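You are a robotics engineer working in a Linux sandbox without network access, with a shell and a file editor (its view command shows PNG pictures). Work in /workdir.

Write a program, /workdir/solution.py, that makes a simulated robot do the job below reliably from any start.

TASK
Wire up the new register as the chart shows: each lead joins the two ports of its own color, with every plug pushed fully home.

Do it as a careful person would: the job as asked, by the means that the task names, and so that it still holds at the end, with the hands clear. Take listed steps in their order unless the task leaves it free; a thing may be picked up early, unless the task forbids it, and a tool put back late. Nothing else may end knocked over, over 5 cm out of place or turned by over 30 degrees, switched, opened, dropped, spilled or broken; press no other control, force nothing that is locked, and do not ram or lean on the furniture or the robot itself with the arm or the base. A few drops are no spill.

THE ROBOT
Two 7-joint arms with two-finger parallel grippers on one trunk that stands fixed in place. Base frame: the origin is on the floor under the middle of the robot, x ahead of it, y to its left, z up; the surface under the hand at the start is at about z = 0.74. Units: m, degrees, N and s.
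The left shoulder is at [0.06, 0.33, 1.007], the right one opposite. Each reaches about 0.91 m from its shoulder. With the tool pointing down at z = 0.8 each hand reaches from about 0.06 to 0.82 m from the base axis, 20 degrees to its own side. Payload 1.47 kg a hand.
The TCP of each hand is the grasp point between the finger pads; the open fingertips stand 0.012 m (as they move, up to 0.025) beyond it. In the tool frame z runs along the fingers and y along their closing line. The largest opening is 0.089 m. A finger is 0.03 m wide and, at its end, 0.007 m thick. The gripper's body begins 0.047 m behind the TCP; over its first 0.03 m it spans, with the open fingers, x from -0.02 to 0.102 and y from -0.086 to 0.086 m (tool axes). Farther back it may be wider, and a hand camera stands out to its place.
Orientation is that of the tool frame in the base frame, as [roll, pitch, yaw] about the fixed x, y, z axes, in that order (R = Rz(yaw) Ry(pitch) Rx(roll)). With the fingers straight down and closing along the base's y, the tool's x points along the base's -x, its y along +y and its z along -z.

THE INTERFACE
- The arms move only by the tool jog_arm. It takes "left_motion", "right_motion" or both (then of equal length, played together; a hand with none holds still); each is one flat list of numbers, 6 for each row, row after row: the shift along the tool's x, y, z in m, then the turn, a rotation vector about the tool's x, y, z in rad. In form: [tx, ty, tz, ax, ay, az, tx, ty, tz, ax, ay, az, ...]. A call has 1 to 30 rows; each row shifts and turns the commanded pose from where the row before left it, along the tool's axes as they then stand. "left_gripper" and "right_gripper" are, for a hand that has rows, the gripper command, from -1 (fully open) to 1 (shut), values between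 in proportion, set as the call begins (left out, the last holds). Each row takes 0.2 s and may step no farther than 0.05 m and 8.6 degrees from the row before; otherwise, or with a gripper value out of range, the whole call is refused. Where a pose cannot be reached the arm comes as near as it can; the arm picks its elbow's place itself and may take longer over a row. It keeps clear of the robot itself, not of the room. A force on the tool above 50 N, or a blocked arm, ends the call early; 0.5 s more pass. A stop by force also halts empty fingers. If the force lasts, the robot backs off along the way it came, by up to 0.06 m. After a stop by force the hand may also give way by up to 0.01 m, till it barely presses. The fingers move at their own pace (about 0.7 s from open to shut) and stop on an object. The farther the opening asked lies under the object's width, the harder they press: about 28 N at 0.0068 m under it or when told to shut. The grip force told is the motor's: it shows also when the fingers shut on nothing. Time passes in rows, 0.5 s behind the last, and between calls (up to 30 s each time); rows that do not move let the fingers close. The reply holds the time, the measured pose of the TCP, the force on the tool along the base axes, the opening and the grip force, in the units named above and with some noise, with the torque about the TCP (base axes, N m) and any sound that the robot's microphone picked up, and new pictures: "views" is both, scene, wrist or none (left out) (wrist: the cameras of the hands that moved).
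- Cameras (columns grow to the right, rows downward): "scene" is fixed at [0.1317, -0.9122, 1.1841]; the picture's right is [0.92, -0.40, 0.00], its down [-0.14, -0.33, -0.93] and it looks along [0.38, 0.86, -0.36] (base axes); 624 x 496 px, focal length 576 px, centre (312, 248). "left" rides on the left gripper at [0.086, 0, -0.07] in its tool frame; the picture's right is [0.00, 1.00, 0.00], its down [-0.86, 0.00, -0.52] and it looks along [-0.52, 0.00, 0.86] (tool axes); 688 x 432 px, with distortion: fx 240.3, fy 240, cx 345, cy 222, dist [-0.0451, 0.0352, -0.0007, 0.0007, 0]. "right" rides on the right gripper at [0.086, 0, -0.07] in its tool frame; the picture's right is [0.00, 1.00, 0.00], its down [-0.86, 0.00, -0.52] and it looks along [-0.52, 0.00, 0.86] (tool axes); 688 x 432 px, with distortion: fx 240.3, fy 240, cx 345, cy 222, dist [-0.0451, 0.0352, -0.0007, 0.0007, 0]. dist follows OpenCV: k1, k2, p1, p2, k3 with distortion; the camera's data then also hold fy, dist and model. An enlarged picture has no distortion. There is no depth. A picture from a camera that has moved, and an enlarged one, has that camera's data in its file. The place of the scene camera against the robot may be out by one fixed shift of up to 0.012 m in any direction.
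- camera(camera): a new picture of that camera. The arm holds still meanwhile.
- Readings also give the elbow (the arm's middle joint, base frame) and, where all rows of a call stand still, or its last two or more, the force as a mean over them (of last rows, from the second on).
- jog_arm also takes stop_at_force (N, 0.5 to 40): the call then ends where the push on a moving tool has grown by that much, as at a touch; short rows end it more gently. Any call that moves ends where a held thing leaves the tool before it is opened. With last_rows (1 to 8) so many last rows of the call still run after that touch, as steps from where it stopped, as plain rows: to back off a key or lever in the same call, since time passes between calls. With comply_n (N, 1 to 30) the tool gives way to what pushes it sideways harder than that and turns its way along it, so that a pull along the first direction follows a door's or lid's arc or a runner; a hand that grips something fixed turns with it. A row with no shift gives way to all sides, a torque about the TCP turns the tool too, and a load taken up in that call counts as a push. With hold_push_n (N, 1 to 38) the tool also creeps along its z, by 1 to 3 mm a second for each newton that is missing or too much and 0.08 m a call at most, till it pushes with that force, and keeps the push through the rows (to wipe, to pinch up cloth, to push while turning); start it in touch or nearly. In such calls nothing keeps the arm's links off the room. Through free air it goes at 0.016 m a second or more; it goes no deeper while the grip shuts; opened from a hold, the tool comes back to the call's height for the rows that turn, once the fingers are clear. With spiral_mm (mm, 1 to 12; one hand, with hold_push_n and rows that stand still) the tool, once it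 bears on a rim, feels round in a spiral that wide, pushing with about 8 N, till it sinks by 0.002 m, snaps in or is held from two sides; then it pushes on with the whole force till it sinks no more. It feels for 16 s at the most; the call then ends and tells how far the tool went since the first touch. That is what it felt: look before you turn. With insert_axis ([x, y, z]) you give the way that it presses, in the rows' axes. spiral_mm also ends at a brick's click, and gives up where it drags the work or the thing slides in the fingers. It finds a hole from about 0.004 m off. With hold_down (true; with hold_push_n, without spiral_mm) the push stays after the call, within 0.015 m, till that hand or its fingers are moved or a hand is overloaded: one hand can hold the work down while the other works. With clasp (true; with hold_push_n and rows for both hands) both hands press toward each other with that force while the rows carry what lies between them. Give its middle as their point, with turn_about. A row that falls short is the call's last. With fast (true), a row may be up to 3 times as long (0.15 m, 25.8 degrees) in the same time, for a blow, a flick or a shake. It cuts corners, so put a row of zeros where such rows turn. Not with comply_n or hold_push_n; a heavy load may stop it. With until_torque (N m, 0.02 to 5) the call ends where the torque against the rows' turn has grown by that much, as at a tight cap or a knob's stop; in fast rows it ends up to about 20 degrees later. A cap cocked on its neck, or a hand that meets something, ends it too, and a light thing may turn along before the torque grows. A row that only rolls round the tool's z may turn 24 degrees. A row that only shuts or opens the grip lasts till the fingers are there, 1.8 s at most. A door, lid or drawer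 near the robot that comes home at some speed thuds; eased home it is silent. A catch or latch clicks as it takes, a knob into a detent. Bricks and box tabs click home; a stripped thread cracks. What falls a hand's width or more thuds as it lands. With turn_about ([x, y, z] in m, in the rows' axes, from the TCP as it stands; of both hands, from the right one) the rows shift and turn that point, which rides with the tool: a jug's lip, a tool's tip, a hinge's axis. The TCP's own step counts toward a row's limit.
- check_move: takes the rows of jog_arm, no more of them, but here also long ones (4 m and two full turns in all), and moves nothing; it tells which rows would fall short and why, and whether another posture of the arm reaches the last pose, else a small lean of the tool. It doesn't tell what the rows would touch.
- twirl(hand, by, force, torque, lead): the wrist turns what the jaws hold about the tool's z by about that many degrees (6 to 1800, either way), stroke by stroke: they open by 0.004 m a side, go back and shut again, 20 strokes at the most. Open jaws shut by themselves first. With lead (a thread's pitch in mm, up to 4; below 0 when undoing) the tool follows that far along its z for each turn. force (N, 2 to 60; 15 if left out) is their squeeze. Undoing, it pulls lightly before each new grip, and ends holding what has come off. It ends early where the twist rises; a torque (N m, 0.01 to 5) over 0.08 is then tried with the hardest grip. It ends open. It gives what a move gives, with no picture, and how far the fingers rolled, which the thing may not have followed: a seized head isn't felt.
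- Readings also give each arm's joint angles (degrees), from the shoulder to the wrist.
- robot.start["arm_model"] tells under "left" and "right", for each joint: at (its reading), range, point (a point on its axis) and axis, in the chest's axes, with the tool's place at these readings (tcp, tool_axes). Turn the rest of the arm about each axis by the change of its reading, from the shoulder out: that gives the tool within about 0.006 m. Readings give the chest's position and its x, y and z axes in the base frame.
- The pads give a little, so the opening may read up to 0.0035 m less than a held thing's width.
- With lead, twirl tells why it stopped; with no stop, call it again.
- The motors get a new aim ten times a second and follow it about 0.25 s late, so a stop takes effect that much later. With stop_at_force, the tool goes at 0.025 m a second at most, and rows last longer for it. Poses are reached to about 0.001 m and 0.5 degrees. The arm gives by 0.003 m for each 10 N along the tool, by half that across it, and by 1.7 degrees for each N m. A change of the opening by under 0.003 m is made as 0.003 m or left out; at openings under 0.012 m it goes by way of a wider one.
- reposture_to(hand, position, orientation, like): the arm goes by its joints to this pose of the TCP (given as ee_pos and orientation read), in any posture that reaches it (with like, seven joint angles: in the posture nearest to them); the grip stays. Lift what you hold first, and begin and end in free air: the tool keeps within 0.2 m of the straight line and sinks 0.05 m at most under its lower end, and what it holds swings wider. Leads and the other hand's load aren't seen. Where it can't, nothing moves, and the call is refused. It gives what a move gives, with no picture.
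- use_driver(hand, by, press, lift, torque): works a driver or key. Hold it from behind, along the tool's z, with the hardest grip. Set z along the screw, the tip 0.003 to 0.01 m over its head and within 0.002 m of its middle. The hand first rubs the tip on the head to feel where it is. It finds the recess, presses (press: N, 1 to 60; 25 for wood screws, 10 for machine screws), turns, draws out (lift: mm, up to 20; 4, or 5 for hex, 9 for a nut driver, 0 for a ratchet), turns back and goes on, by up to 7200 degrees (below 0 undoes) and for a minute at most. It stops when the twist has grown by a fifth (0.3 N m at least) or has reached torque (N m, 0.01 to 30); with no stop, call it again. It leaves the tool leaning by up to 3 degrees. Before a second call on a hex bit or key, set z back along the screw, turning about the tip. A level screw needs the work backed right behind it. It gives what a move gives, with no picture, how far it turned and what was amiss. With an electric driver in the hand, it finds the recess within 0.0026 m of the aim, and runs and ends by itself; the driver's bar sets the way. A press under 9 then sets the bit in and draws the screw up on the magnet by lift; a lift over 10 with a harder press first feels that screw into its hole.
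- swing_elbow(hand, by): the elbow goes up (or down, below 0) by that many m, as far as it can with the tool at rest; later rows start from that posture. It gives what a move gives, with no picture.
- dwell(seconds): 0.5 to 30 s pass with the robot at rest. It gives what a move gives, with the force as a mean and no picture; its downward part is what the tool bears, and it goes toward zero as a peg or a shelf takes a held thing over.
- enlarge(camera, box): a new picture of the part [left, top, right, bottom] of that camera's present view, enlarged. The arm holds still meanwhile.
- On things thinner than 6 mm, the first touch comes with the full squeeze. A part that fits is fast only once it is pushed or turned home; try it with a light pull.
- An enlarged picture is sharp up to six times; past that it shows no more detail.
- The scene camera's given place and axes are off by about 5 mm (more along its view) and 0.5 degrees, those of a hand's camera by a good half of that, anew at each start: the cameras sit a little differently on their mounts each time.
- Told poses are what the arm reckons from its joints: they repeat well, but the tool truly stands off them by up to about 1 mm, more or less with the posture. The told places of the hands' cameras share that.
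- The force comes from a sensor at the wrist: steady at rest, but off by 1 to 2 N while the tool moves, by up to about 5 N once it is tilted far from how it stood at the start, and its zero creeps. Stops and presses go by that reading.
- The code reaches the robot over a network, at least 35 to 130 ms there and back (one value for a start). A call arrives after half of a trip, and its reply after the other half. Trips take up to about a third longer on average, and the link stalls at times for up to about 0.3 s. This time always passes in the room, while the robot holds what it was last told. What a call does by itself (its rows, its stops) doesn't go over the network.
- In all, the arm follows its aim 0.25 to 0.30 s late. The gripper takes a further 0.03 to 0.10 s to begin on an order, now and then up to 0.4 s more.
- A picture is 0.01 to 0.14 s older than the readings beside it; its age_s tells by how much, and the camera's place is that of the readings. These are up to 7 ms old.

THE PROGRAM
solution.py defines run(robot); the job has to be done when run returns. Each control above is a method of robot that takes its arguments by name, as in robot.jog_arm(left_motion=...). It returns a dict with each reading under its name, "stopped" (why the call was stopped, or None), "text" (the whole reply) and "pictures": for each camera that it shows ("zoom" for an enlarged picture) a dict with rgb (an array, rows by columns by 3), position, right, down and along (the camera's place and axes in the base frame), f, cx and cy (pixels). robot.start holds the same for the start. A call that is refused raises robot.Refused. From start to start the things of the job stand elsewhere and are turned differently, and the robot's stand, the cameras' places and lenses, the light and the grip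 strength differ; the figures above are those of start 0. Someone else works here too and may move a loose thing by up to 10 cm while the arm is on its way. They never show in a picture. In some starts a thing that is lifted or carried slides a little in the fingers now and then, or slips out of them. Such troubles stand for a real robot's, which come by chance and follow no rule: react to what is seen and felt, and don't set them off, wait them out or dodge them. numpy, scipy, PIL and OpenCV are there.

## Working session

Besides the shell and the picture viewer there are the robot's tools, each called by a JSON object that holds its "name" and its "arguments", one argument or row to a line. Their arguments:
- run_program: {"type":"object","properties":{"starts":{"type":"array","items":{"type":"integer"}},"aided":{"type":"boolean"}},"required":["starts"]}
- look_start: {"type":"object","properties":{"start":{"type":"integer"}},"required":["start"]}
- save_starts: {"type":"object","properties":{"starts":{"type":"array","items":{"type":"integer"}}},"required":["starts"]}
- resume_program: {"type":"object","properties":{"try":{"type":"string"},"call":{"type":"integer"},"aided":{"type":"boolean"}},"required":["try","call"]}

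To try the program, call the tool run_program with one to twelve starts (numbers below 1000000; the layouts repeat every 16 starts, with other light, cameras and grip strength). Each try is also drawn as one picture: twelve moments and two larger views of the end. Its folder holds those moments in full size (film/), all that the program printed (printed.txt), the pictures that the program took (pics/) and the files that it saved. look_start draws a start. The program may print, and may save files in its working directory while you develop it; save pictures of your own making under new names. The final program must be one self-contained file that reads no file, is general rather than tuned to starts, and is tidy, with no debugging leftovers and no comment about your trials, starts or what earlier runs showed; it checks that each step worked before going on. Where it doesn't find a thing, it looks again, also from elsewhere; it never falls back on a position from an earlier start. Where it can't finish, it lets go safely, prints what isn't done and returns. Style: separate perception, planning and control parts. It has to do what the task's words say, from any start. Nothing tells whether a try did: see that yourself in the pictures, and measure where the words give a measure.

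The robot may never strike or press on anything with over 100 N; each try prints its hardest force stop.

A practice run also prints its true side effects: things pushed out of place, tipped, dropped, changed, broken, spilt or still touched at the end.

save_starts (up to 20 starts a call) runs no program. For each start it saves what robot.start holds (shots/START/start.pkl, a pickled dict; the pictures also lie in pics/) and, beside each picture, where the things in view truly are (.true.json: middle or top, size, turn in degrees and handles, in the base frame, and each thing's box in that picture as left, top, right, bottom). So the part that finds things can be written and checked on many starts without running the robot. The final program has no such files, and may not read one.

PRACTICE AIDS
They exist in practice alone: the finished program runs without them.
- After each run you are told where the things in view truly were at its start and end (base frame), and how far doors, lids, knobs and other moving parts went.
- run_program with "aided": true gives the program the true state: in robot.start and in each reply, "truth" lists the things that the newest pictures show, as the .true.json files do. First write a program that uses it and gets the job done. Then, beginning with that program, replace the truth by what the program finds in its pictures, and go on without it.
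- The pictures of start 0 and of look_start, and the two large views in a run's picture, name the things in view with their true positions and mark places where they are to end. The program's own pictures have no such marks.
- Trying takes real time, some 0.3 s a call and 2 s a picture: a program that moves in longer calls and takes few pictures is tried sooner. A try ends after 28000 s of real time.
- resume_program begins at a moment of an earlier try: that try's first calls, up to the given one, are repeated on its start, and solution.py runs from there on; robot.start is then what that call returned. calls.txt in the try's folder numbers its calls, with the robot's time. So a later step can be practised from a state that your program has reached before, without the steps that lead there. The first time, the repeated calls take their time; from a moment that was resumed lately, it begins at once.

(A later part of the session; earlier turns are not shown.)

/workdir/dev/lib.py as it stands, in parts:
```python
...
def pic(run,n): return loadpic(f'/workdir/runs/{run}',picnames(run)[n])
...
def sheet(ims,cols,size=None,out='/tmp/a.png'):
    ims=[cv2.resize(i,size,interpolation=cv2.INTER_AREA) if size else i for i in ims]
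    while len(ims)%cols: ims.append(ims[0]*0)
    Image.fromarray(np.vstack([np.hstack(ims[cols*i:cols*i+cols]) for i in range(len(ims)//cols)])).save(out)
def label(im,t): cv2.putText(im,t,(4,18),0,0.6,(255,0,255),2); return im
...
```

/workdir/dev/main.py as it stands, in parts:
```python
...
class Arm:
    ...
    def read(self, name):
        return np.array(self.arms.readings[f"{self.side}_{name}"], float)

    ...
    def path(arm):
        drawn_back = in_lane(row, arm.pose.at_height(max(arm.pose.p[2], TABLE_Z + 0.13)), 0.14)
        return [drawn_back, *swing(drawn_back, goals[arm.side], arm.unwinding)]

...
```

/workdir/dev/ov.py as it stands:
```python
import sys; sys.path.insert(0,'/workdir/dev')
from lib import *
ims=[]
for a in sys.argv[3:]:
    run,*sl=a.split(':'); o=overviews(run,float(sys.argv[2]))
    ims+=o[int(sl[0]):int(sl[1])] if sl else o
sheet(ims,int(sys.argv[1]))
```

View /tmp/a.png

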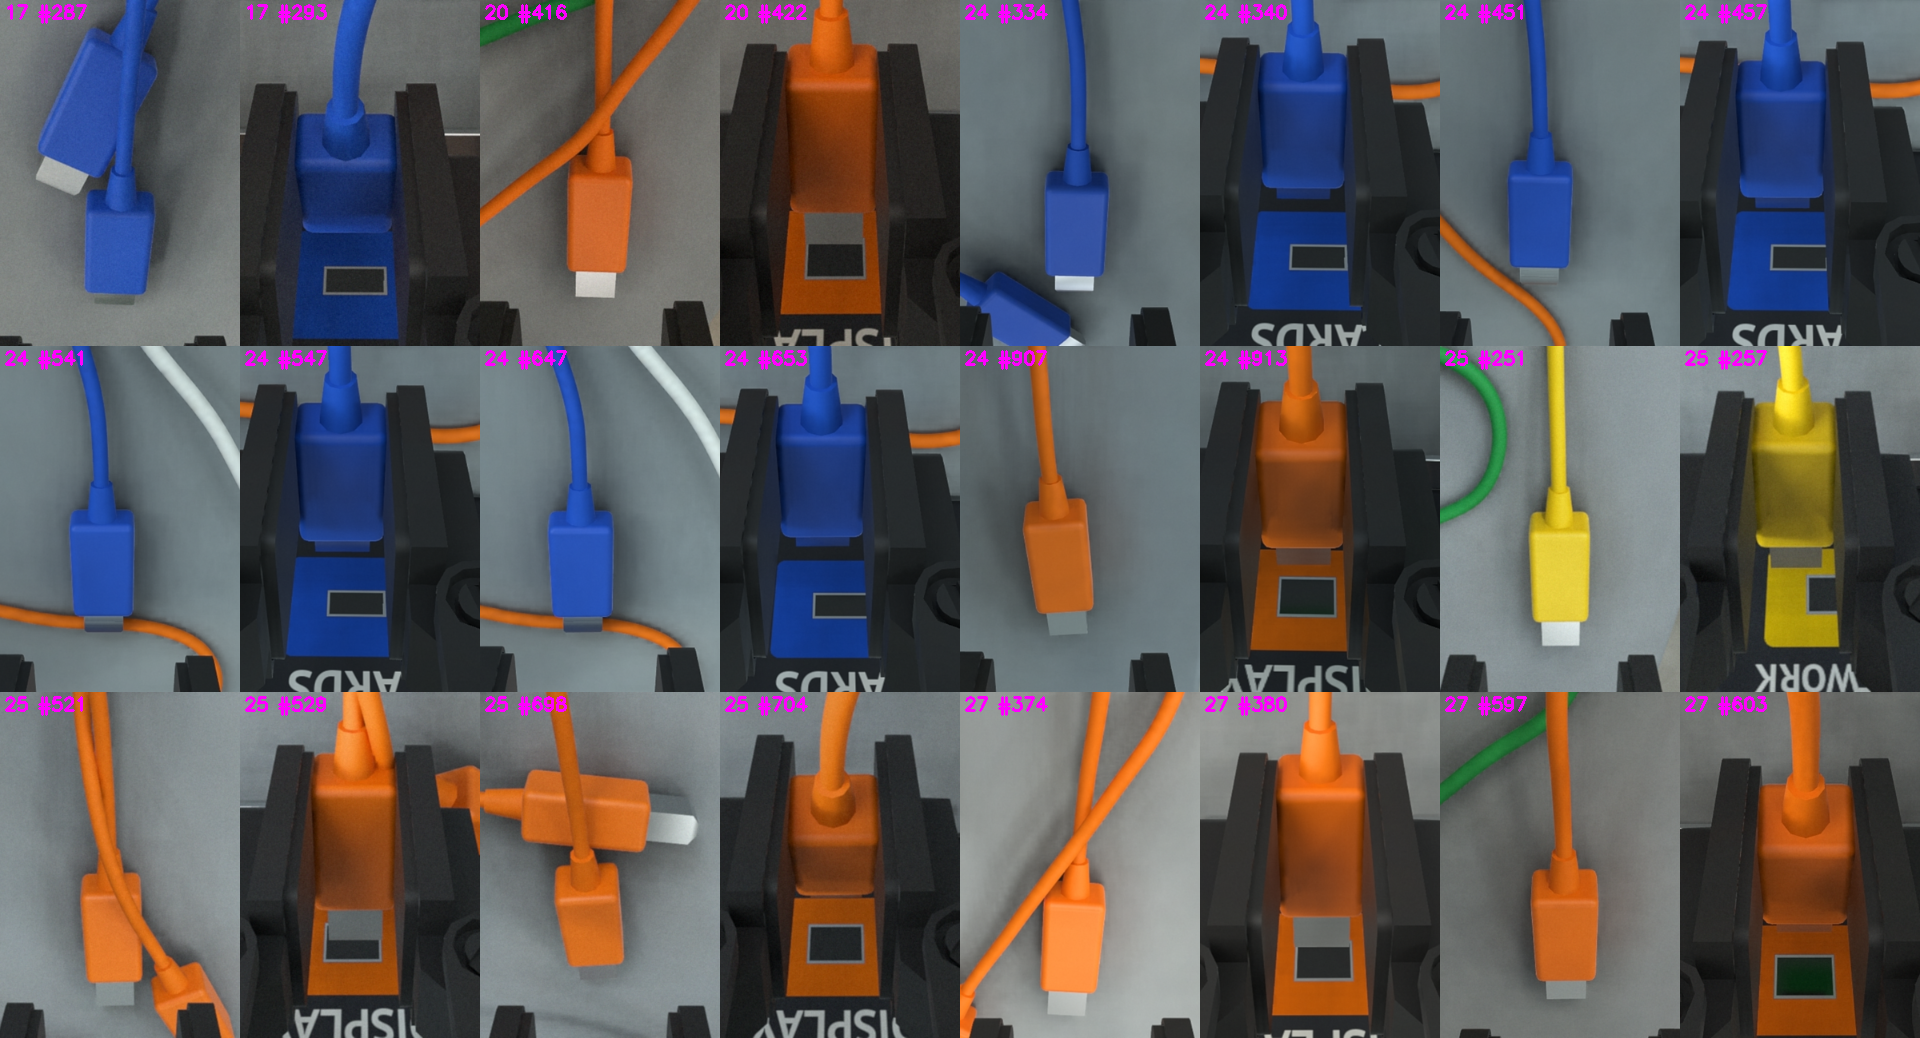

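```bash
cd /workdir && python dev/ov.py 3 0.5 026_start4:0:1 027_start20:0:1 027_start20:8:9 027_start20:17:23; grep -E "measure_port|push_home" runs/027_start24/log.txt | sed -n '17,30p;31,44p' | cut -c1-100; awk '/#45[89] |#46[0-9] /' runs/027_start24/log.txt | cut -c1-90; grep -n "stopped" runs/027_start20/log.txt | grep -v "as much as was asked" | cut -c1-330
```

```text
measure_port: [-0.0, 0.3, 0.0] [0.0, 0.0, 0.0] at [595.7, -126.1, 775.7] [0.0, 0.0, 0.1] (0.1s)
push_home: False green tip [0.6, 0.5, 0.4] (0.0s)
measure_port: [-0.2, -0.2, 0.0] [0.0, 0.0, 0.0] at [595.5, -126.3, 775.7] [0.0, 0.0, 0.1] (0.1s)
push_home: False green tip [0.8, 0.7, 0.6] (0.0s)
measure_port: [0.2, -0.2, 0.0] [0.0, 0.0, 0.0] at [595.7, -126.5, 775.7] [0.0, 0.0, 0.1] (0.1s)
push_home: True green tip [9.6, 0.4, -0.9] (0.0s)
measure_port: [-0.3, 0.7, 0.0] [0.0, 0.0, 0.0] at [596.6, 231.0, 775.7] [0.0, 0.0, 0.1] (0.1s)
push_home: False blue tip [1.2, 0.3, 1.9] (0.0s)
measure_port: [0.2, 0.1, 0.0] [0.0, 0.0, 0.0] at [596.8, 231.1, 775.7] [0.0, 0.0, 0.1] (0.1s)
push_home: False blue tip [0.4, -0.7, 0.8] (0.0s)
measure_port: [-0.3, -0.1, 0.0] [0.0, 0.0, 0.0] at [596.5, 231.0, 775.7] [0.0, 0.0, 0.1] (0.1s)
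push_home: False blue tip [0.5, 0.2, 1.4] (0.0s)
measure_port: [-0.3, -0.1, 0.0] [0.0, 0.0, 0.0] at [596.2, 230.9, 775.7] [0.0, 0.0, 0.1] (0.1s)
push_home: False blue tip [0.5, 0.2, 1.0] (0.0s)
measure_port: [0.6, 0.3, 0.0] [0.0, 0.0, 0.0] at [596.9, 231.3, 775.7] [0.0, 0.0, 0.1] (0.1s)
push_home: False blue tip [0.3, -0.1, 0.3] (0.0s)
measure_port: [-0.4, -0.2, 0.0] [0.0, 0.0, 0.0] at [596.5, 231.0, 775.7] [0.0, 0.0, 0.1] (0.1s)
push_home: False blue tip [0.4, 0.8, 1.2] (0.0s)
measure_port: [2.2, 4.0, 0.0] [0.0, 0.0, 0.0] at [599.7, -33.5, 775.7] [0.0, 0.0, 0.1] (0.1s)
push_home: True blue tip [9.2, 0.3, -0.3] (0.0s)
measure_port: [-0.3, -0.4, 0.0] [0.0, 0.0, 0.0] at [596.2, 230.6, 775.7] [0.0, 0.0, 0.1] (0.1s)
push_home: False blue tip [0.9, 0.4, 0.3] (0.0s)
measure_port: [0.2, 0.1, 0.0] [0.0, 0.0, 0.0] at [596.4, 230.8, 775.7] [0.0, 0.0, 0.1] (0.1s)
push_home: False blue tip [0.9, 0.1, 1.1] (0.0s)
measure_port: [-0.5, 0.1, 0.0] [0.0, 0.0, 0.0] at [595.9, 230.8, 775.7] [0.0, 0.0, 0.1] (0.1s)
push_home: False blue tip [0.7, 0.1, 0.9] (0.0s)
measure_port: [0.1, 0.2, 0.0] [0.0, 0.0, 0.0] at [596.0, 231.0, 775.7] [0.0, 0.0, 0.1] (0.1s)
push_home: False blue tip [1.4, 0.9, 0.5] (0.0s)
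   #458 t778.2 jog1 L [557.4, 231.1, 798.5] [-180.0, 5.2, -180.0] F[-0.4, -1.2, -0.3] w18.
   #459 t779.0 jog1 L [561.8, 229.8, 798.3] [-179.8, 4.8, -180.0] F[-0.1, -0.7, -0.4] w18.
   #460 t779.8 jog1 L [563.1, 230.3, 798.3] [-179.9, 4.8, -180.0] F[-0.2, -0.7, -0.5] w18.
   #461 t780.6 jog1 L [564.7, 230.9, 797.9] [180.0, 5.2, 180.0] F[0.0, -0.9, -0.6] w18.0  
   #462 t781.6 jog1 L [565.8, 230.9, 798.3] [180.0, 5.2, -179.7] F[-0.2, -0.7, -0.2] w18.0
   #463 t782.5 jog1 L [566.1, 230.6, 797.9] [179.9, 4.5, -179.8] F[-4.3, 0.5, 0.1] w18.0  
   #464 t783.3 jog1 L [566.2, 230.6, 797.9] [179.9, 4.2, -179.9] F[-8.2, 0.0, 1.6] w18.0  
   #465 t784.1 jog1 L [566.0, 230.5, 797.1] [180.0, 4.5, 180.0] F[-12.6, 0.5, 3.6] w18.0  
   #466 t784.9 jog1 L [566.0, 230.6, 796.9] [-179.9, 4.6, 179.9] F[-15.8, 0.3, 3.3] w18.0 
   #467 t785.8 jog1 L [565.6, 230.8, 798.4] [-179.9, 5.3, -179.7] F[-3.1, -1.1, -1.2] w18.
   #468 t786.8 jog1 L [545.7, 230.5, 798.8] [-179.9, 5.6, 180.0] F[0.1, -0.3, -0.7] w18.0 
   #469 enlarge {'camera': 'left', 'box': [306, 228, 387, 352]} [(433, 688, 3)]
285:   #224 t364.8 jog1 R [582.6, -210.2, 796.6] [-180.0, 4.9, -180.0] F[-1.6, 0.4, 0.3] w17.1  snap stopped in row 1 (right hand): the force on the tool passed its limit at 50 N (the readings are from after the stop); the commanded pose is now the measured one
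```

View /tmp/a.png

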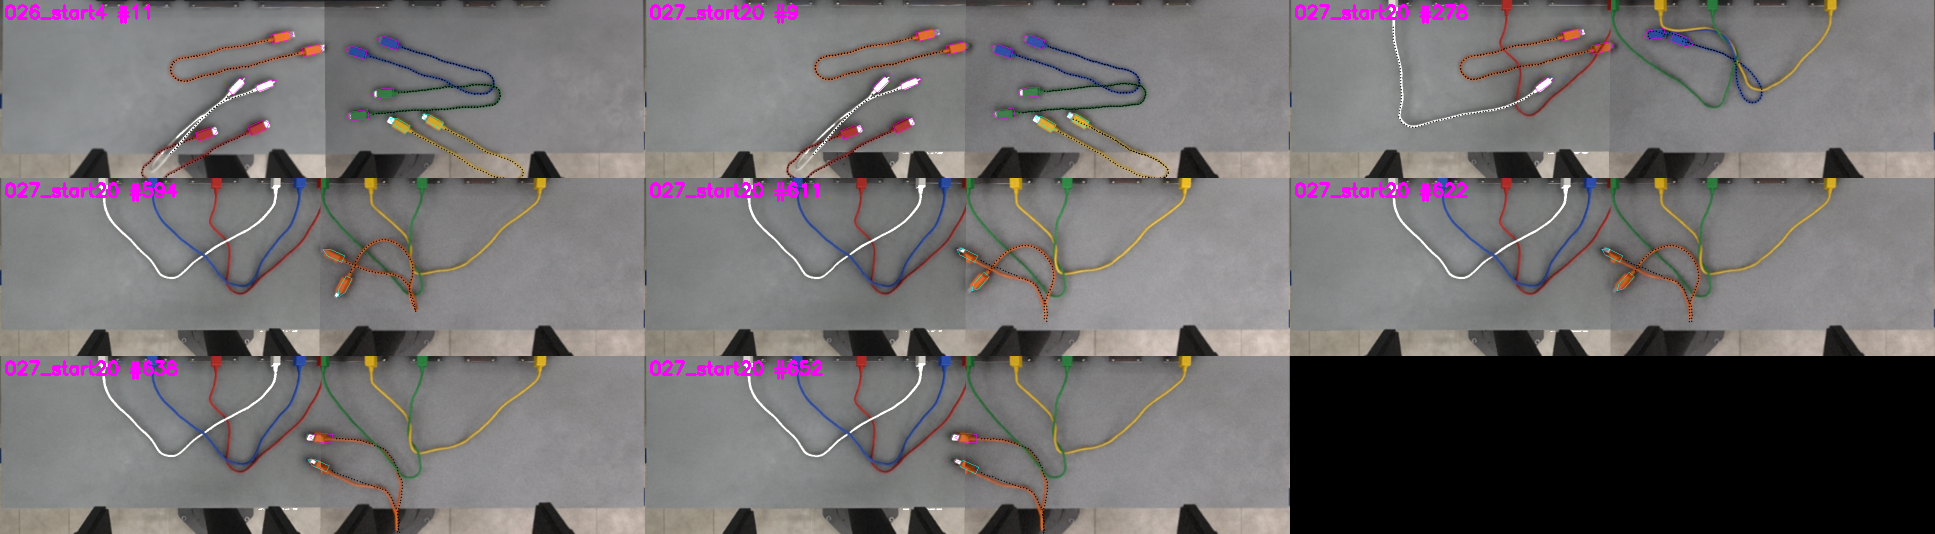

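```bash
cd /workdir && for r in 027_start{17,19,20,24,25,27,28,29} 026_start{1,3,4,8,9,11,12,13}; do echo $r $(grep camera_shift runs/$r/log.txt | sed 's/camera_shift: //; s/(.*//'); done; sed -n '/^def colour_gains/,/^def port_outline/p' src/20_ports.py | head -70; sed -n '/^def measure_port/,/^def /p' src/20_ports.py; grep -E "^measure_held" runs/027_start24/log.txt | head -24 | cut -c19-42 | tr '\n' ' '
```

```text
027_start17 [2.2, -3.5, 5.0] [-0.9, -0.8, -0.2]
027_start19 [-1.4, -2.7, 4.6] [-3.1, -0.7, -4.0]
027_start20 [-0.0, -1.4, -3.1] [1.8, 1.9, 4.2]
027_start24 None [1.6, -0.5, 2.8] None None None
027_start25 [1.2, 0.0, 4.6] [2.1, -1.0, -5.8]
027_start27 [-1.1, -3.9, 3.6] [0.4, -1.6, 0.2]
027_start28 None [-3.7, -1.8, -0.3] None None None
027_start29 [-2.8, -1.9, 3.8] [-2.8, 0.1, 3.9]
026_start1 [4.4, -3.2, -1.7] [-1.6, -0.7, -0.7]
026_start3 [3.0, -3.2, 2.2] [-2.7, -1.7, -0.5]
026_start4 None [2.9, -0.5, -4.4] [0.8, 1.7, 1.4]
026_start8 None [-1.0, 1.5, 0.5] [2.3, -0.9, -7.9]
026_start9 [-3.1, -1.6, -1.0] [-3.7, 1.4, 6.1]
026_start11 [1.0, 3.3, -4.2] [0.1, -1.7, -4.4]
026_start12 [1.6, -1.6, -0.8] [0.8, -1.5, 0.0]
026_start13 [1.2, 3.1, -0.3] [-0.6, 0.2, 1.9]
def colour_gains(picture):
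    """Gains that make the table grey, from a picture whose upper half shows mostly table."""
    rgb = np.asarray(picture["rgb"], float)
    table = np.median(rgb[:len(rgb) // 3].reshape(-1, 3), axis=0)
    return table.mean() / table


# ----------------------------------------------------------------------------
# Perception: colours and ports
# ----------------------------------------------------------------------------

def colour_masks(rgb, grey):
    """For each lead's colour, how surely each pixel has it (0 to 1). `grey` is the table's brightness."""
    hue, saturation, value = cv2.split(cv2.cvtColor(rgb, cv2.COLOR_RGB2HSV))
    vivid = ramp(saturation, 0.2, 0.4) * ramp(value / grey, 0.25, 0.45)
    masks = {colour: vivid * ((hue - low) % 360 < high - low) for colour, (low, high) in HUES.items()}
    masks["white"] = ramp(rgb.min(2) / grey, 1.1, 1.28) * (1 - ramp(saturation, 0.15, 0.25))
    return {colour: mask.astype(np.float32) for colour, mask in masks.items()}


def colour_shade(view, colour):
    """A picture that is bright where the colour is, and changes evenly across its blurred edges."""
    if colour == "white":
        return view.rgb.min(2)
    pure = cv2.cvtColor(np.float32([[[np.mean(HUES[colour]) % 360, 1, 1]]]), cv2.COLOR_HSV2RGB)[0, 0]
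    return view.rgb @ np.float32(unit(pure - pure.mean()))


def port_outline(shape, visible_width=None):
def measure_port(view, port, gap):
    """The port's pose as seen through the gap between the fingers, or None."""
    shape, shade = SHAPES[port.colour], colour_shade(view, port.colour)
    outline = port_outline(shape, visible_width=gap - 0.004)

    def place(values):
        depth, across, growth = values
        return port.pose @ Pose(np.array([depth, across, 0]), (1 + growth) * np.eye(3))

    steps = np.arange(-0.007, 0.0071, 0.0007)
    start = best_placement(view, shade, outline, place, itertools.product(steps, steps, [0.0]), 2.5)
    values, found = fit_outline(view, shade, outline, place, (0.004, 0.004, 0.01), (4, 3, 2), start)
    return place(values * (1, 1, 0)) if found[2:].mean() > 0.45 and found[:2].max() > 0.5 else None
 [-0.3, -0.4, 0.0] [0.0,  [0.5, -0.5, 0.0] [0.0,   [-0.8, 0.1, 0.0] [0.0,   [-0.5, 0.1, 0.0] [0.0,   [-0.6, 0.3, 0.0] [0.0,   [-0.5, 0.2, -0.0] [0.0,  [-0.3, 0.0, 0.0] [0.0,   [-1.9, -0.2, 0.0] [0.0,  [-0.1, -0.6, 0.0] [0.0,  [-0.3, -0.3, -0.0] [0.0  [0.1, -1.0, -0.0] [0.0,  [-1.4, -0.1, 0.0] [0.0,  [-0.5, -0.0, 0.0] [0.0,  [-0.4, -0.1, 0.0] [0.0,  [-0.1, -0.0, 0.0] [0.0,  [0.5, 0.0, 0.0] [0.0, 0  [-0.2, -0.1, 0.0] [0.0,  [0.1, 0.3, 0.0] [0.0, 0  [-0.4, 0.1, 0.0] [0.0,   [0.1, -0.2, -0.0] [0.0,  [-0.8, -0.0, 0.0] [0.0,  [0.2, -0.5, 0.0] [0.0,   [0.2, -0.8, 0.0] [0.0,   [0.2, -0.7, -0.0] [0.0, 
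```

```bash
cd /workdir && sed -n '1,/^def colour_gains/p' src/20_ports.py; cat > /tmp/c1.py <<'E'
import sys; sys.path.insert(0,'/workdir/dev')
from lib import *
ims=[]
for run in sys.argv[1:]:
    ns=[int(x) for x in re.findall(r"#(\d+) enlarge {'camera': 'left'",open(f'/workdir/runs/{run}/log.txt').read())[:2]]
    ims+=[label(np.ascontiguousarray(cv2.resize(pic(run,n)['rgb'],(480,300))),f'{run} #{n}') for n in ns]
sheet(ims,4)
E
python /tmp/c1.py 027_start24 027_start28 026_start4 026_start8; head -8 runs/027_start24/log.txt | cut -c1-200
```

```text
def finger_outline(opening):
    """The edges of the two fingertips, in the tool's frame, that the hand's camera sees against the table."""
    edges = []
    for sign in (1, -1):
        def at(x, out, z):
            return x, sign * (opening / 2 + out), z

        inside = at(0.012, 0.003, 0.006)
        edges += [(at(0.014, 0.003, 0.011), at(0.014, 0.0065, 0.011), inside),
                  (at(0.014, 0.0081, 0.010), at(0.014, 0.0081, 0.006), inside),
                  (at(0.011, 0.0, 0.0105), at(-0.010, 0.0, 0.0105), inside)]
    return Outline(edges, spacing=0.0005)


def camera_shift(picture, tool, opening):
    """How far the camera sits off its told place, along its own axes, as its open fingers show; or None."""
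    view, outline = View(picture), finger_outline(opening)
    shade = -np.log(view.rgb.max(2) + 10)

    def place(shift):
        return tool.moved(-np.asarray(shift) @ view.axes)

    steps = np.arange(-0.006, 0.0061, 0.0015)
    start = best_placement(view, shade, outline, place, itertools.product(steps, steps, steps[::2]), 4)
    shift, found = fit_outline(view, shade, outline, place, [0.004] * 3, (8, 5, 3, 2), start)
    return shift if found.mean() > 0.7 else None


def colour_gains(picture):
   #1 t1.2 jog3 L [369.4, 220.7, 994.2] [-179.7, -11.8, 179.9] F[0.2, -0.4, -0.2] w88.7 q[47.0, -22.0, -26.0, 130.0, -4.0, 80.0, -156.0] R [369.7, -219.6, 993.3] [179.7, -11.9, -179.9] F[0.3, -0.4, 0.
   #2 enlarge {'camera': 'left', 'box': [191, 182, 501, 339]} [(433, 688, 3)]
camera_shift: None (0.1s)
   #3 enlarge {'camera': 'right', 'box': [189, 183, 500, 339]} [(433, 688, 3)]
camera_shift: [1.6, -0.5, 2.8] (0.1s)
   #4 t3.0 jog3 L [309.4, 118.9, 992.8] [179.7, -12.0, -179.8] F[0.2, 0.2, -0.1] w88.7 q[53.0, -22.0, -15.0, 132.0, 2.0, 78.0, -141.0] R [308.9, -119.7, 994.0] [-179.6, -12.1, 180.0] F[-0.1, 0.0, 0.0]
   #5 enlarge {'camera': 'left', 'box': [191, 182, 501, 339]} [(433, 688, 3)]
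camera_shift: None (0.1s)
```

View /tmp/a.png

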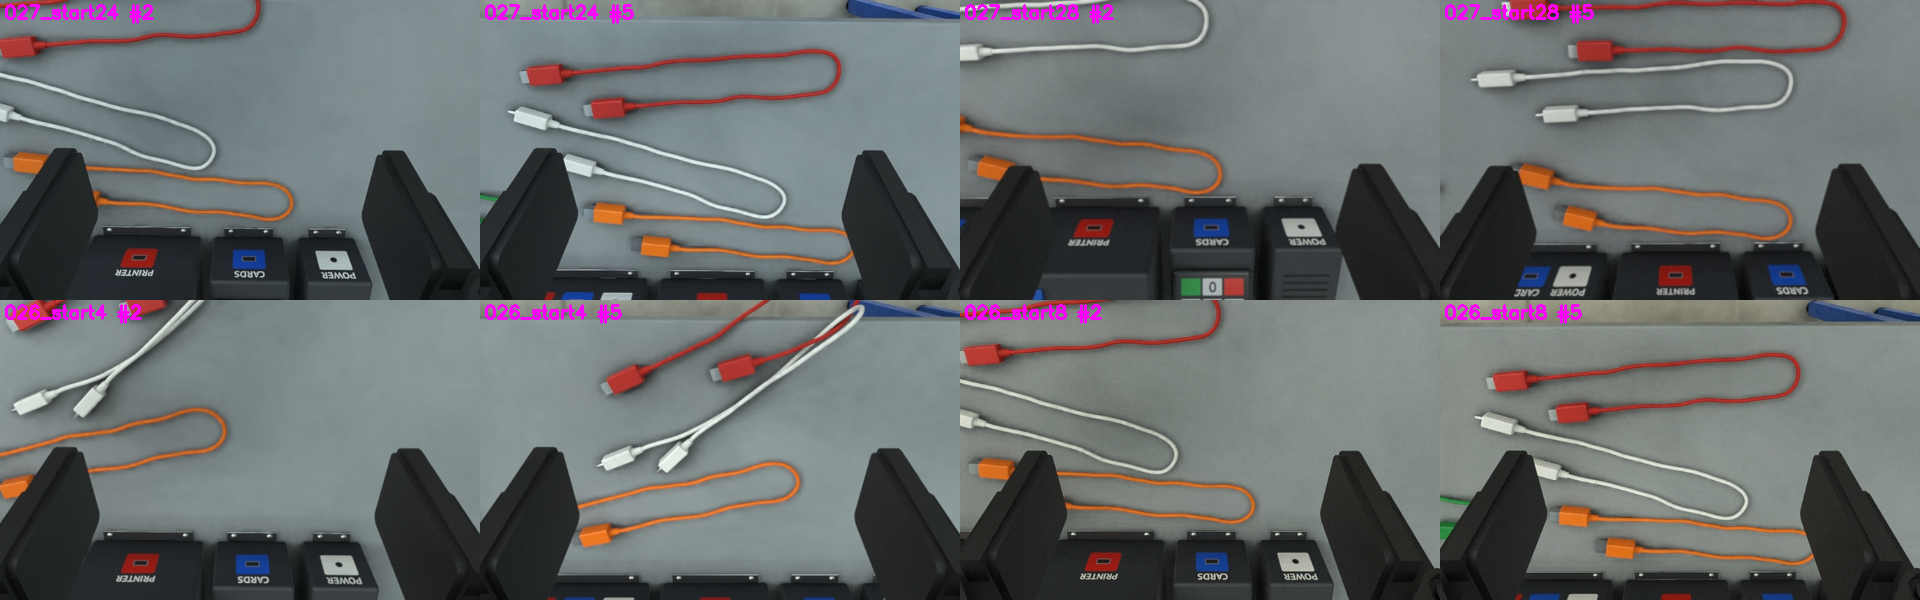

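```bash
cd /workdir; ls; cat /tmp/c1.py; sed -n 1,140p src/20_ports.py
```

```text
dev
old
pics
runs
shots
solution.py
src
start0
import sys; sys.path.insert(0,'/workdir/dev')
from lib import *
ims=[]
for run in sys.argv[1:]:
    ns=[int(x) for x in re.findall(r"#(\d+) enlarge {'camera': 'left'",open(f'/workdir/runs/{run}/log.txt').read())[:2]]
    ims+=[label(np.ascontiguousarray(cv2.resize(pic(run,n)['rgb'],(480,300))),f'{run} #{n}') for n in ns]
sheet(ims,4)


def finger_outline(opening):
    """The edges of the two fingertips, in the tool's frame, that the hand's camera sees against the table."""
    edges = []
    for sign in (1, -1):
        def at(x, out, z):
            return x, sign * (opening / 2 + out), z

        inside = at(0.012, 0.003, 0.006)
        edges += [(at(0.014, 0.003, 0.011), at(0.014, 0.0065, 0.011), inside),
                  (at(0.014, 0.0081, 0.010), at(0.014, 0.0081, 0.006), inside),
                  (at(0.011, 0.0, 0.0105), at(-0.010, 0.0, 0.0105), inside)]
    return Outline(edges, spacing=0.0005)


def camera_shift(picture, tool, opening):
    """How far the camera sits off its told place, along its own axes, as its open fingers show; or None."""
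    view, outline = View(picture), finger_outline(opening)
    shade = -np.log(view.rgb.max(2) + 10)

    def place(shift):
        return tool.moved(-np.asarray(shift) @ view.axes)

    steps = np.arange(-0.006, 0.0061, 0.0015)
    start = best_placement(view, shade, outline, place, itertools.product(steps, steps, steps[::2]), 4)
    shift, found = fit_outline(view, shade, outline, place, [0.004] * 3, (8, 5, 3, 2), start)
    return shift if found.mean() > 0.7 else None


def colour_gains(picture):
    """Gains that make the table grey, from a picture whose upper half shows mostly table."""
    rgb = np.asarray(picture["rgb"], float)
    table = np.median(rgb[:len(rgb) // 3].reshape(-1, 3), axis=0)
    return table.mean() / table


# ----------------------------------------------------------------------------
# Perception: colours and ports
# ----------------------------------------------------------------------------

def colour_masks(rgb, grey):
    """For each lead's colour, how surely each pixel has it (0 to 1). `grey` is the table's brightness."""
    hue, saturation, value = cv2.split(cv2.cvtColor(rgb, cv2.COLOR_RGB2HSV))
    vivid = ramp(saturation, 0.2, 0.4) * ramp(value / grey, 0.25, 0.45)
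    masks = {colour: vivid * ((hue - low) % 360 < high - low) for colour, (low, high) in HUES.items()}
    masks["white"] = ramp(rgb.min(2) / grey, 1.1, 1.28) * (1 - ramp(saturation, 0.15, 0.25))
    return {colour: mask.astype(np.float32) for colour, mask in masks.items()}


def colour_shade(view, colour):
    """A picture that is bright where the colour is, and changes evenly across its blurred edges."""
    if colour == "white":
        return view.rgb.min(2)
    pure = cv2.cvtColor(np.float32([[[np.mean(HUES[colour]) % 360, 1, 1]]]), cv2.COLOR_HSV2RGB)[0, 0]
    return view.rgb @ np.float32(unit(pure - pure.mean()))


def port_outline(shape, visible_width=None):
    """A port's edges: those of its patch and of its rim, or as much as shows through a gap this wide."""
    half_y, half_z = np.array(PATCH) / 2
    span = half_y - 0.004 if visible_width is None else visible_width / 2
    edges = [((0, -span, z), (0, span, z), (0, 0, 0)) for z in (-half_z, half_z)]
    if visible_width is None:
        edges += [((0, y, 0.004 - half_z), (0, y, half_z - 0.004), (0, 0, 0)) for y in (-half_y, half_y)]
    if shape.is_round:
        angles = np.linspace(0, 2 * np.pi, 12, endpoint=False)
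        corners = np.c_[np.zeros(12), np.cos(angles), np.sin(angles)]
    else:
        corners = np.array([(0, 1, 1), (0, -1, 1), (0, -1, -1), (0, 1, -1)])
    corners = corners * (0, shape.rim[0] / 2, shape.rim[1] / 2)
    for start, end in zip(corners, np.roll(corners, 1, axis=0)):
        edges.append((0.9 * start + 0.1 * end, 0.1 * start + 0.9 * end, start + end))
    return Outline(edges, spacing=0.0007)


def port_candidates(view):
    """Coloured patches at the ports' height with a hole in them and a dark ground: (score, colour, place)."""
    step = 0.002
    xs, ys = np.arange(0.42, 0.82, step), np.arange(-0.8, 0.8, step)
    grey = np.median(view.rgb[:len(view.rgb) // 4])
    masks = colour_masks(view.rgb, grey)
    masks["white"] = ramp(view.rgb.min(2) / grey, 0.45, 0.85).astype(np.float32)
    masks["light"] = ramp(view.rgb.max(2) / grey, 0.45, 0.85).astype(np.float32)
    levels = {dz: view.project(grid(xs, ys, PORT_Z + dz)) for dz in (-0.024, -0.017, -0.009, 0.0, 0.009)}

    def band(name, dz, dy, width):
        values = sample(masks[name], levels[dz]) * view.shows(levels[dz])
        return ndimage.shift(ndimage.uniform_filter1d(values, round(width / step), axis=1), (0, dy / step), order=0)

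    ground = (band("light", -0.024, 0, 0.03) + band("light", -0.017, 0, 0.03)) / 2
    found = []
    for colour in SHAPES:
        ring = np.min([band(colour, -0.009, 0, 0.026), band(colour, 0.009, 0, 0.026),
                       band(colour, 0.0, 0.012, 0.006), band(colour, 0.0, -0.012, 0.006)], axis=0)
        beside = (band(colour, 0.0, 0.022, 0.006) + band(colour, 0.0, -0.022, 0.006)) / 2
        score = ring - ground - 0.5 * beside - 0.4 * band(colour, 0.0, 0, 0.006)
        peaks = (score == ndimage.maximum_filter(score, 15)) & (score > 0.25)
        found += [(score[i, j], colour, np.array([xs[i], ys[j], PORT_Z])) for i, j in zip(*np.nonzero(peaks))]
    return found


def find_ports(views):
    """The ports that these views show, at most two of a colour, and the frame of their row; or None."""
    sightings = []
    for view in views:
        for score, colour, place in port_candidates(view):
            shift, found = fit_outline(view, colour_shade(view, colour), port_outline(SHAPES[colour]),
                                       lambda values: Pose(place + values), (0.006, 0.006, 0.0003), (3, 2, 2))
            if found[:4].mean() > 0.6:
                sightings.append((score * view.focal[0] / view.depth(place), colour, place + shift))
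    places = np.array([place for _, _, place in sightings]).reshape(-1, 3)
    lines = [np.polyfit([a[1], b[1]], [a[0], b[0]], 1) for a, b in itertools.combinations(places, 2)
             if abs(a[1] - b[1]) > max(0.15, 3 * abs(a[0] - b[0]))]
    if not lines:
        return None
    in_row = max((np.abs(np.polyval(line, places[:, 1]) - places[:, 0]) < 0.006 for line in lines), key=np.sum)
    line = np.polyfit(places[in_row, 1], places[in_row, 0], 1)
    facing = turn("z", -np.degrees(np.arctan(line[0])))
    ports = []
    for _, colour, place in sorted(itertools.compress(sightings, in_row), key=lambda sighting: -sighting[0]):
        is_new = all(abs(port.pose.p[1] - place[1]) > 0.025 for port in ports)
        if is_new and sum(port.colour == colour for port in ports) < 2:
            ports.append(Port(colour, Pose(np.array([np.polyval(line, place[1]), place[1], PORT_Z]), facing)))
    middle = (places[in_row, 1].min() + places[in_row, 1].max()) / 2
    return ports, Pose(np.array([np.polyval(line, middle), middle, TABLE_Z]), facing)


def measure_port(view, port, gap):
    """The port's pose as seen through the gap between the fingers, or None."""
    shape, shade = SHAPES[port.colour], colour_shade(view, port.colour)
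    outline = port_outline(shape, visible_width=gap - 0.004)

    def place(values):
        depth, across, growth = values
        return port.pose @ Pose(np.array([depth, across, 0]), (1 + growth) * np.eye(3))

    steps = np.arange(-0.007, 0.0071, 0.0007)
    start = best_placement(view, shade, outline, place, itertools.product(steps, steps, [0.0]), 2.5)
    values, found = fit_outline(view, shade, outline, place, (0.004, 0.004, 0.01), (4, 3, 2), start)
```

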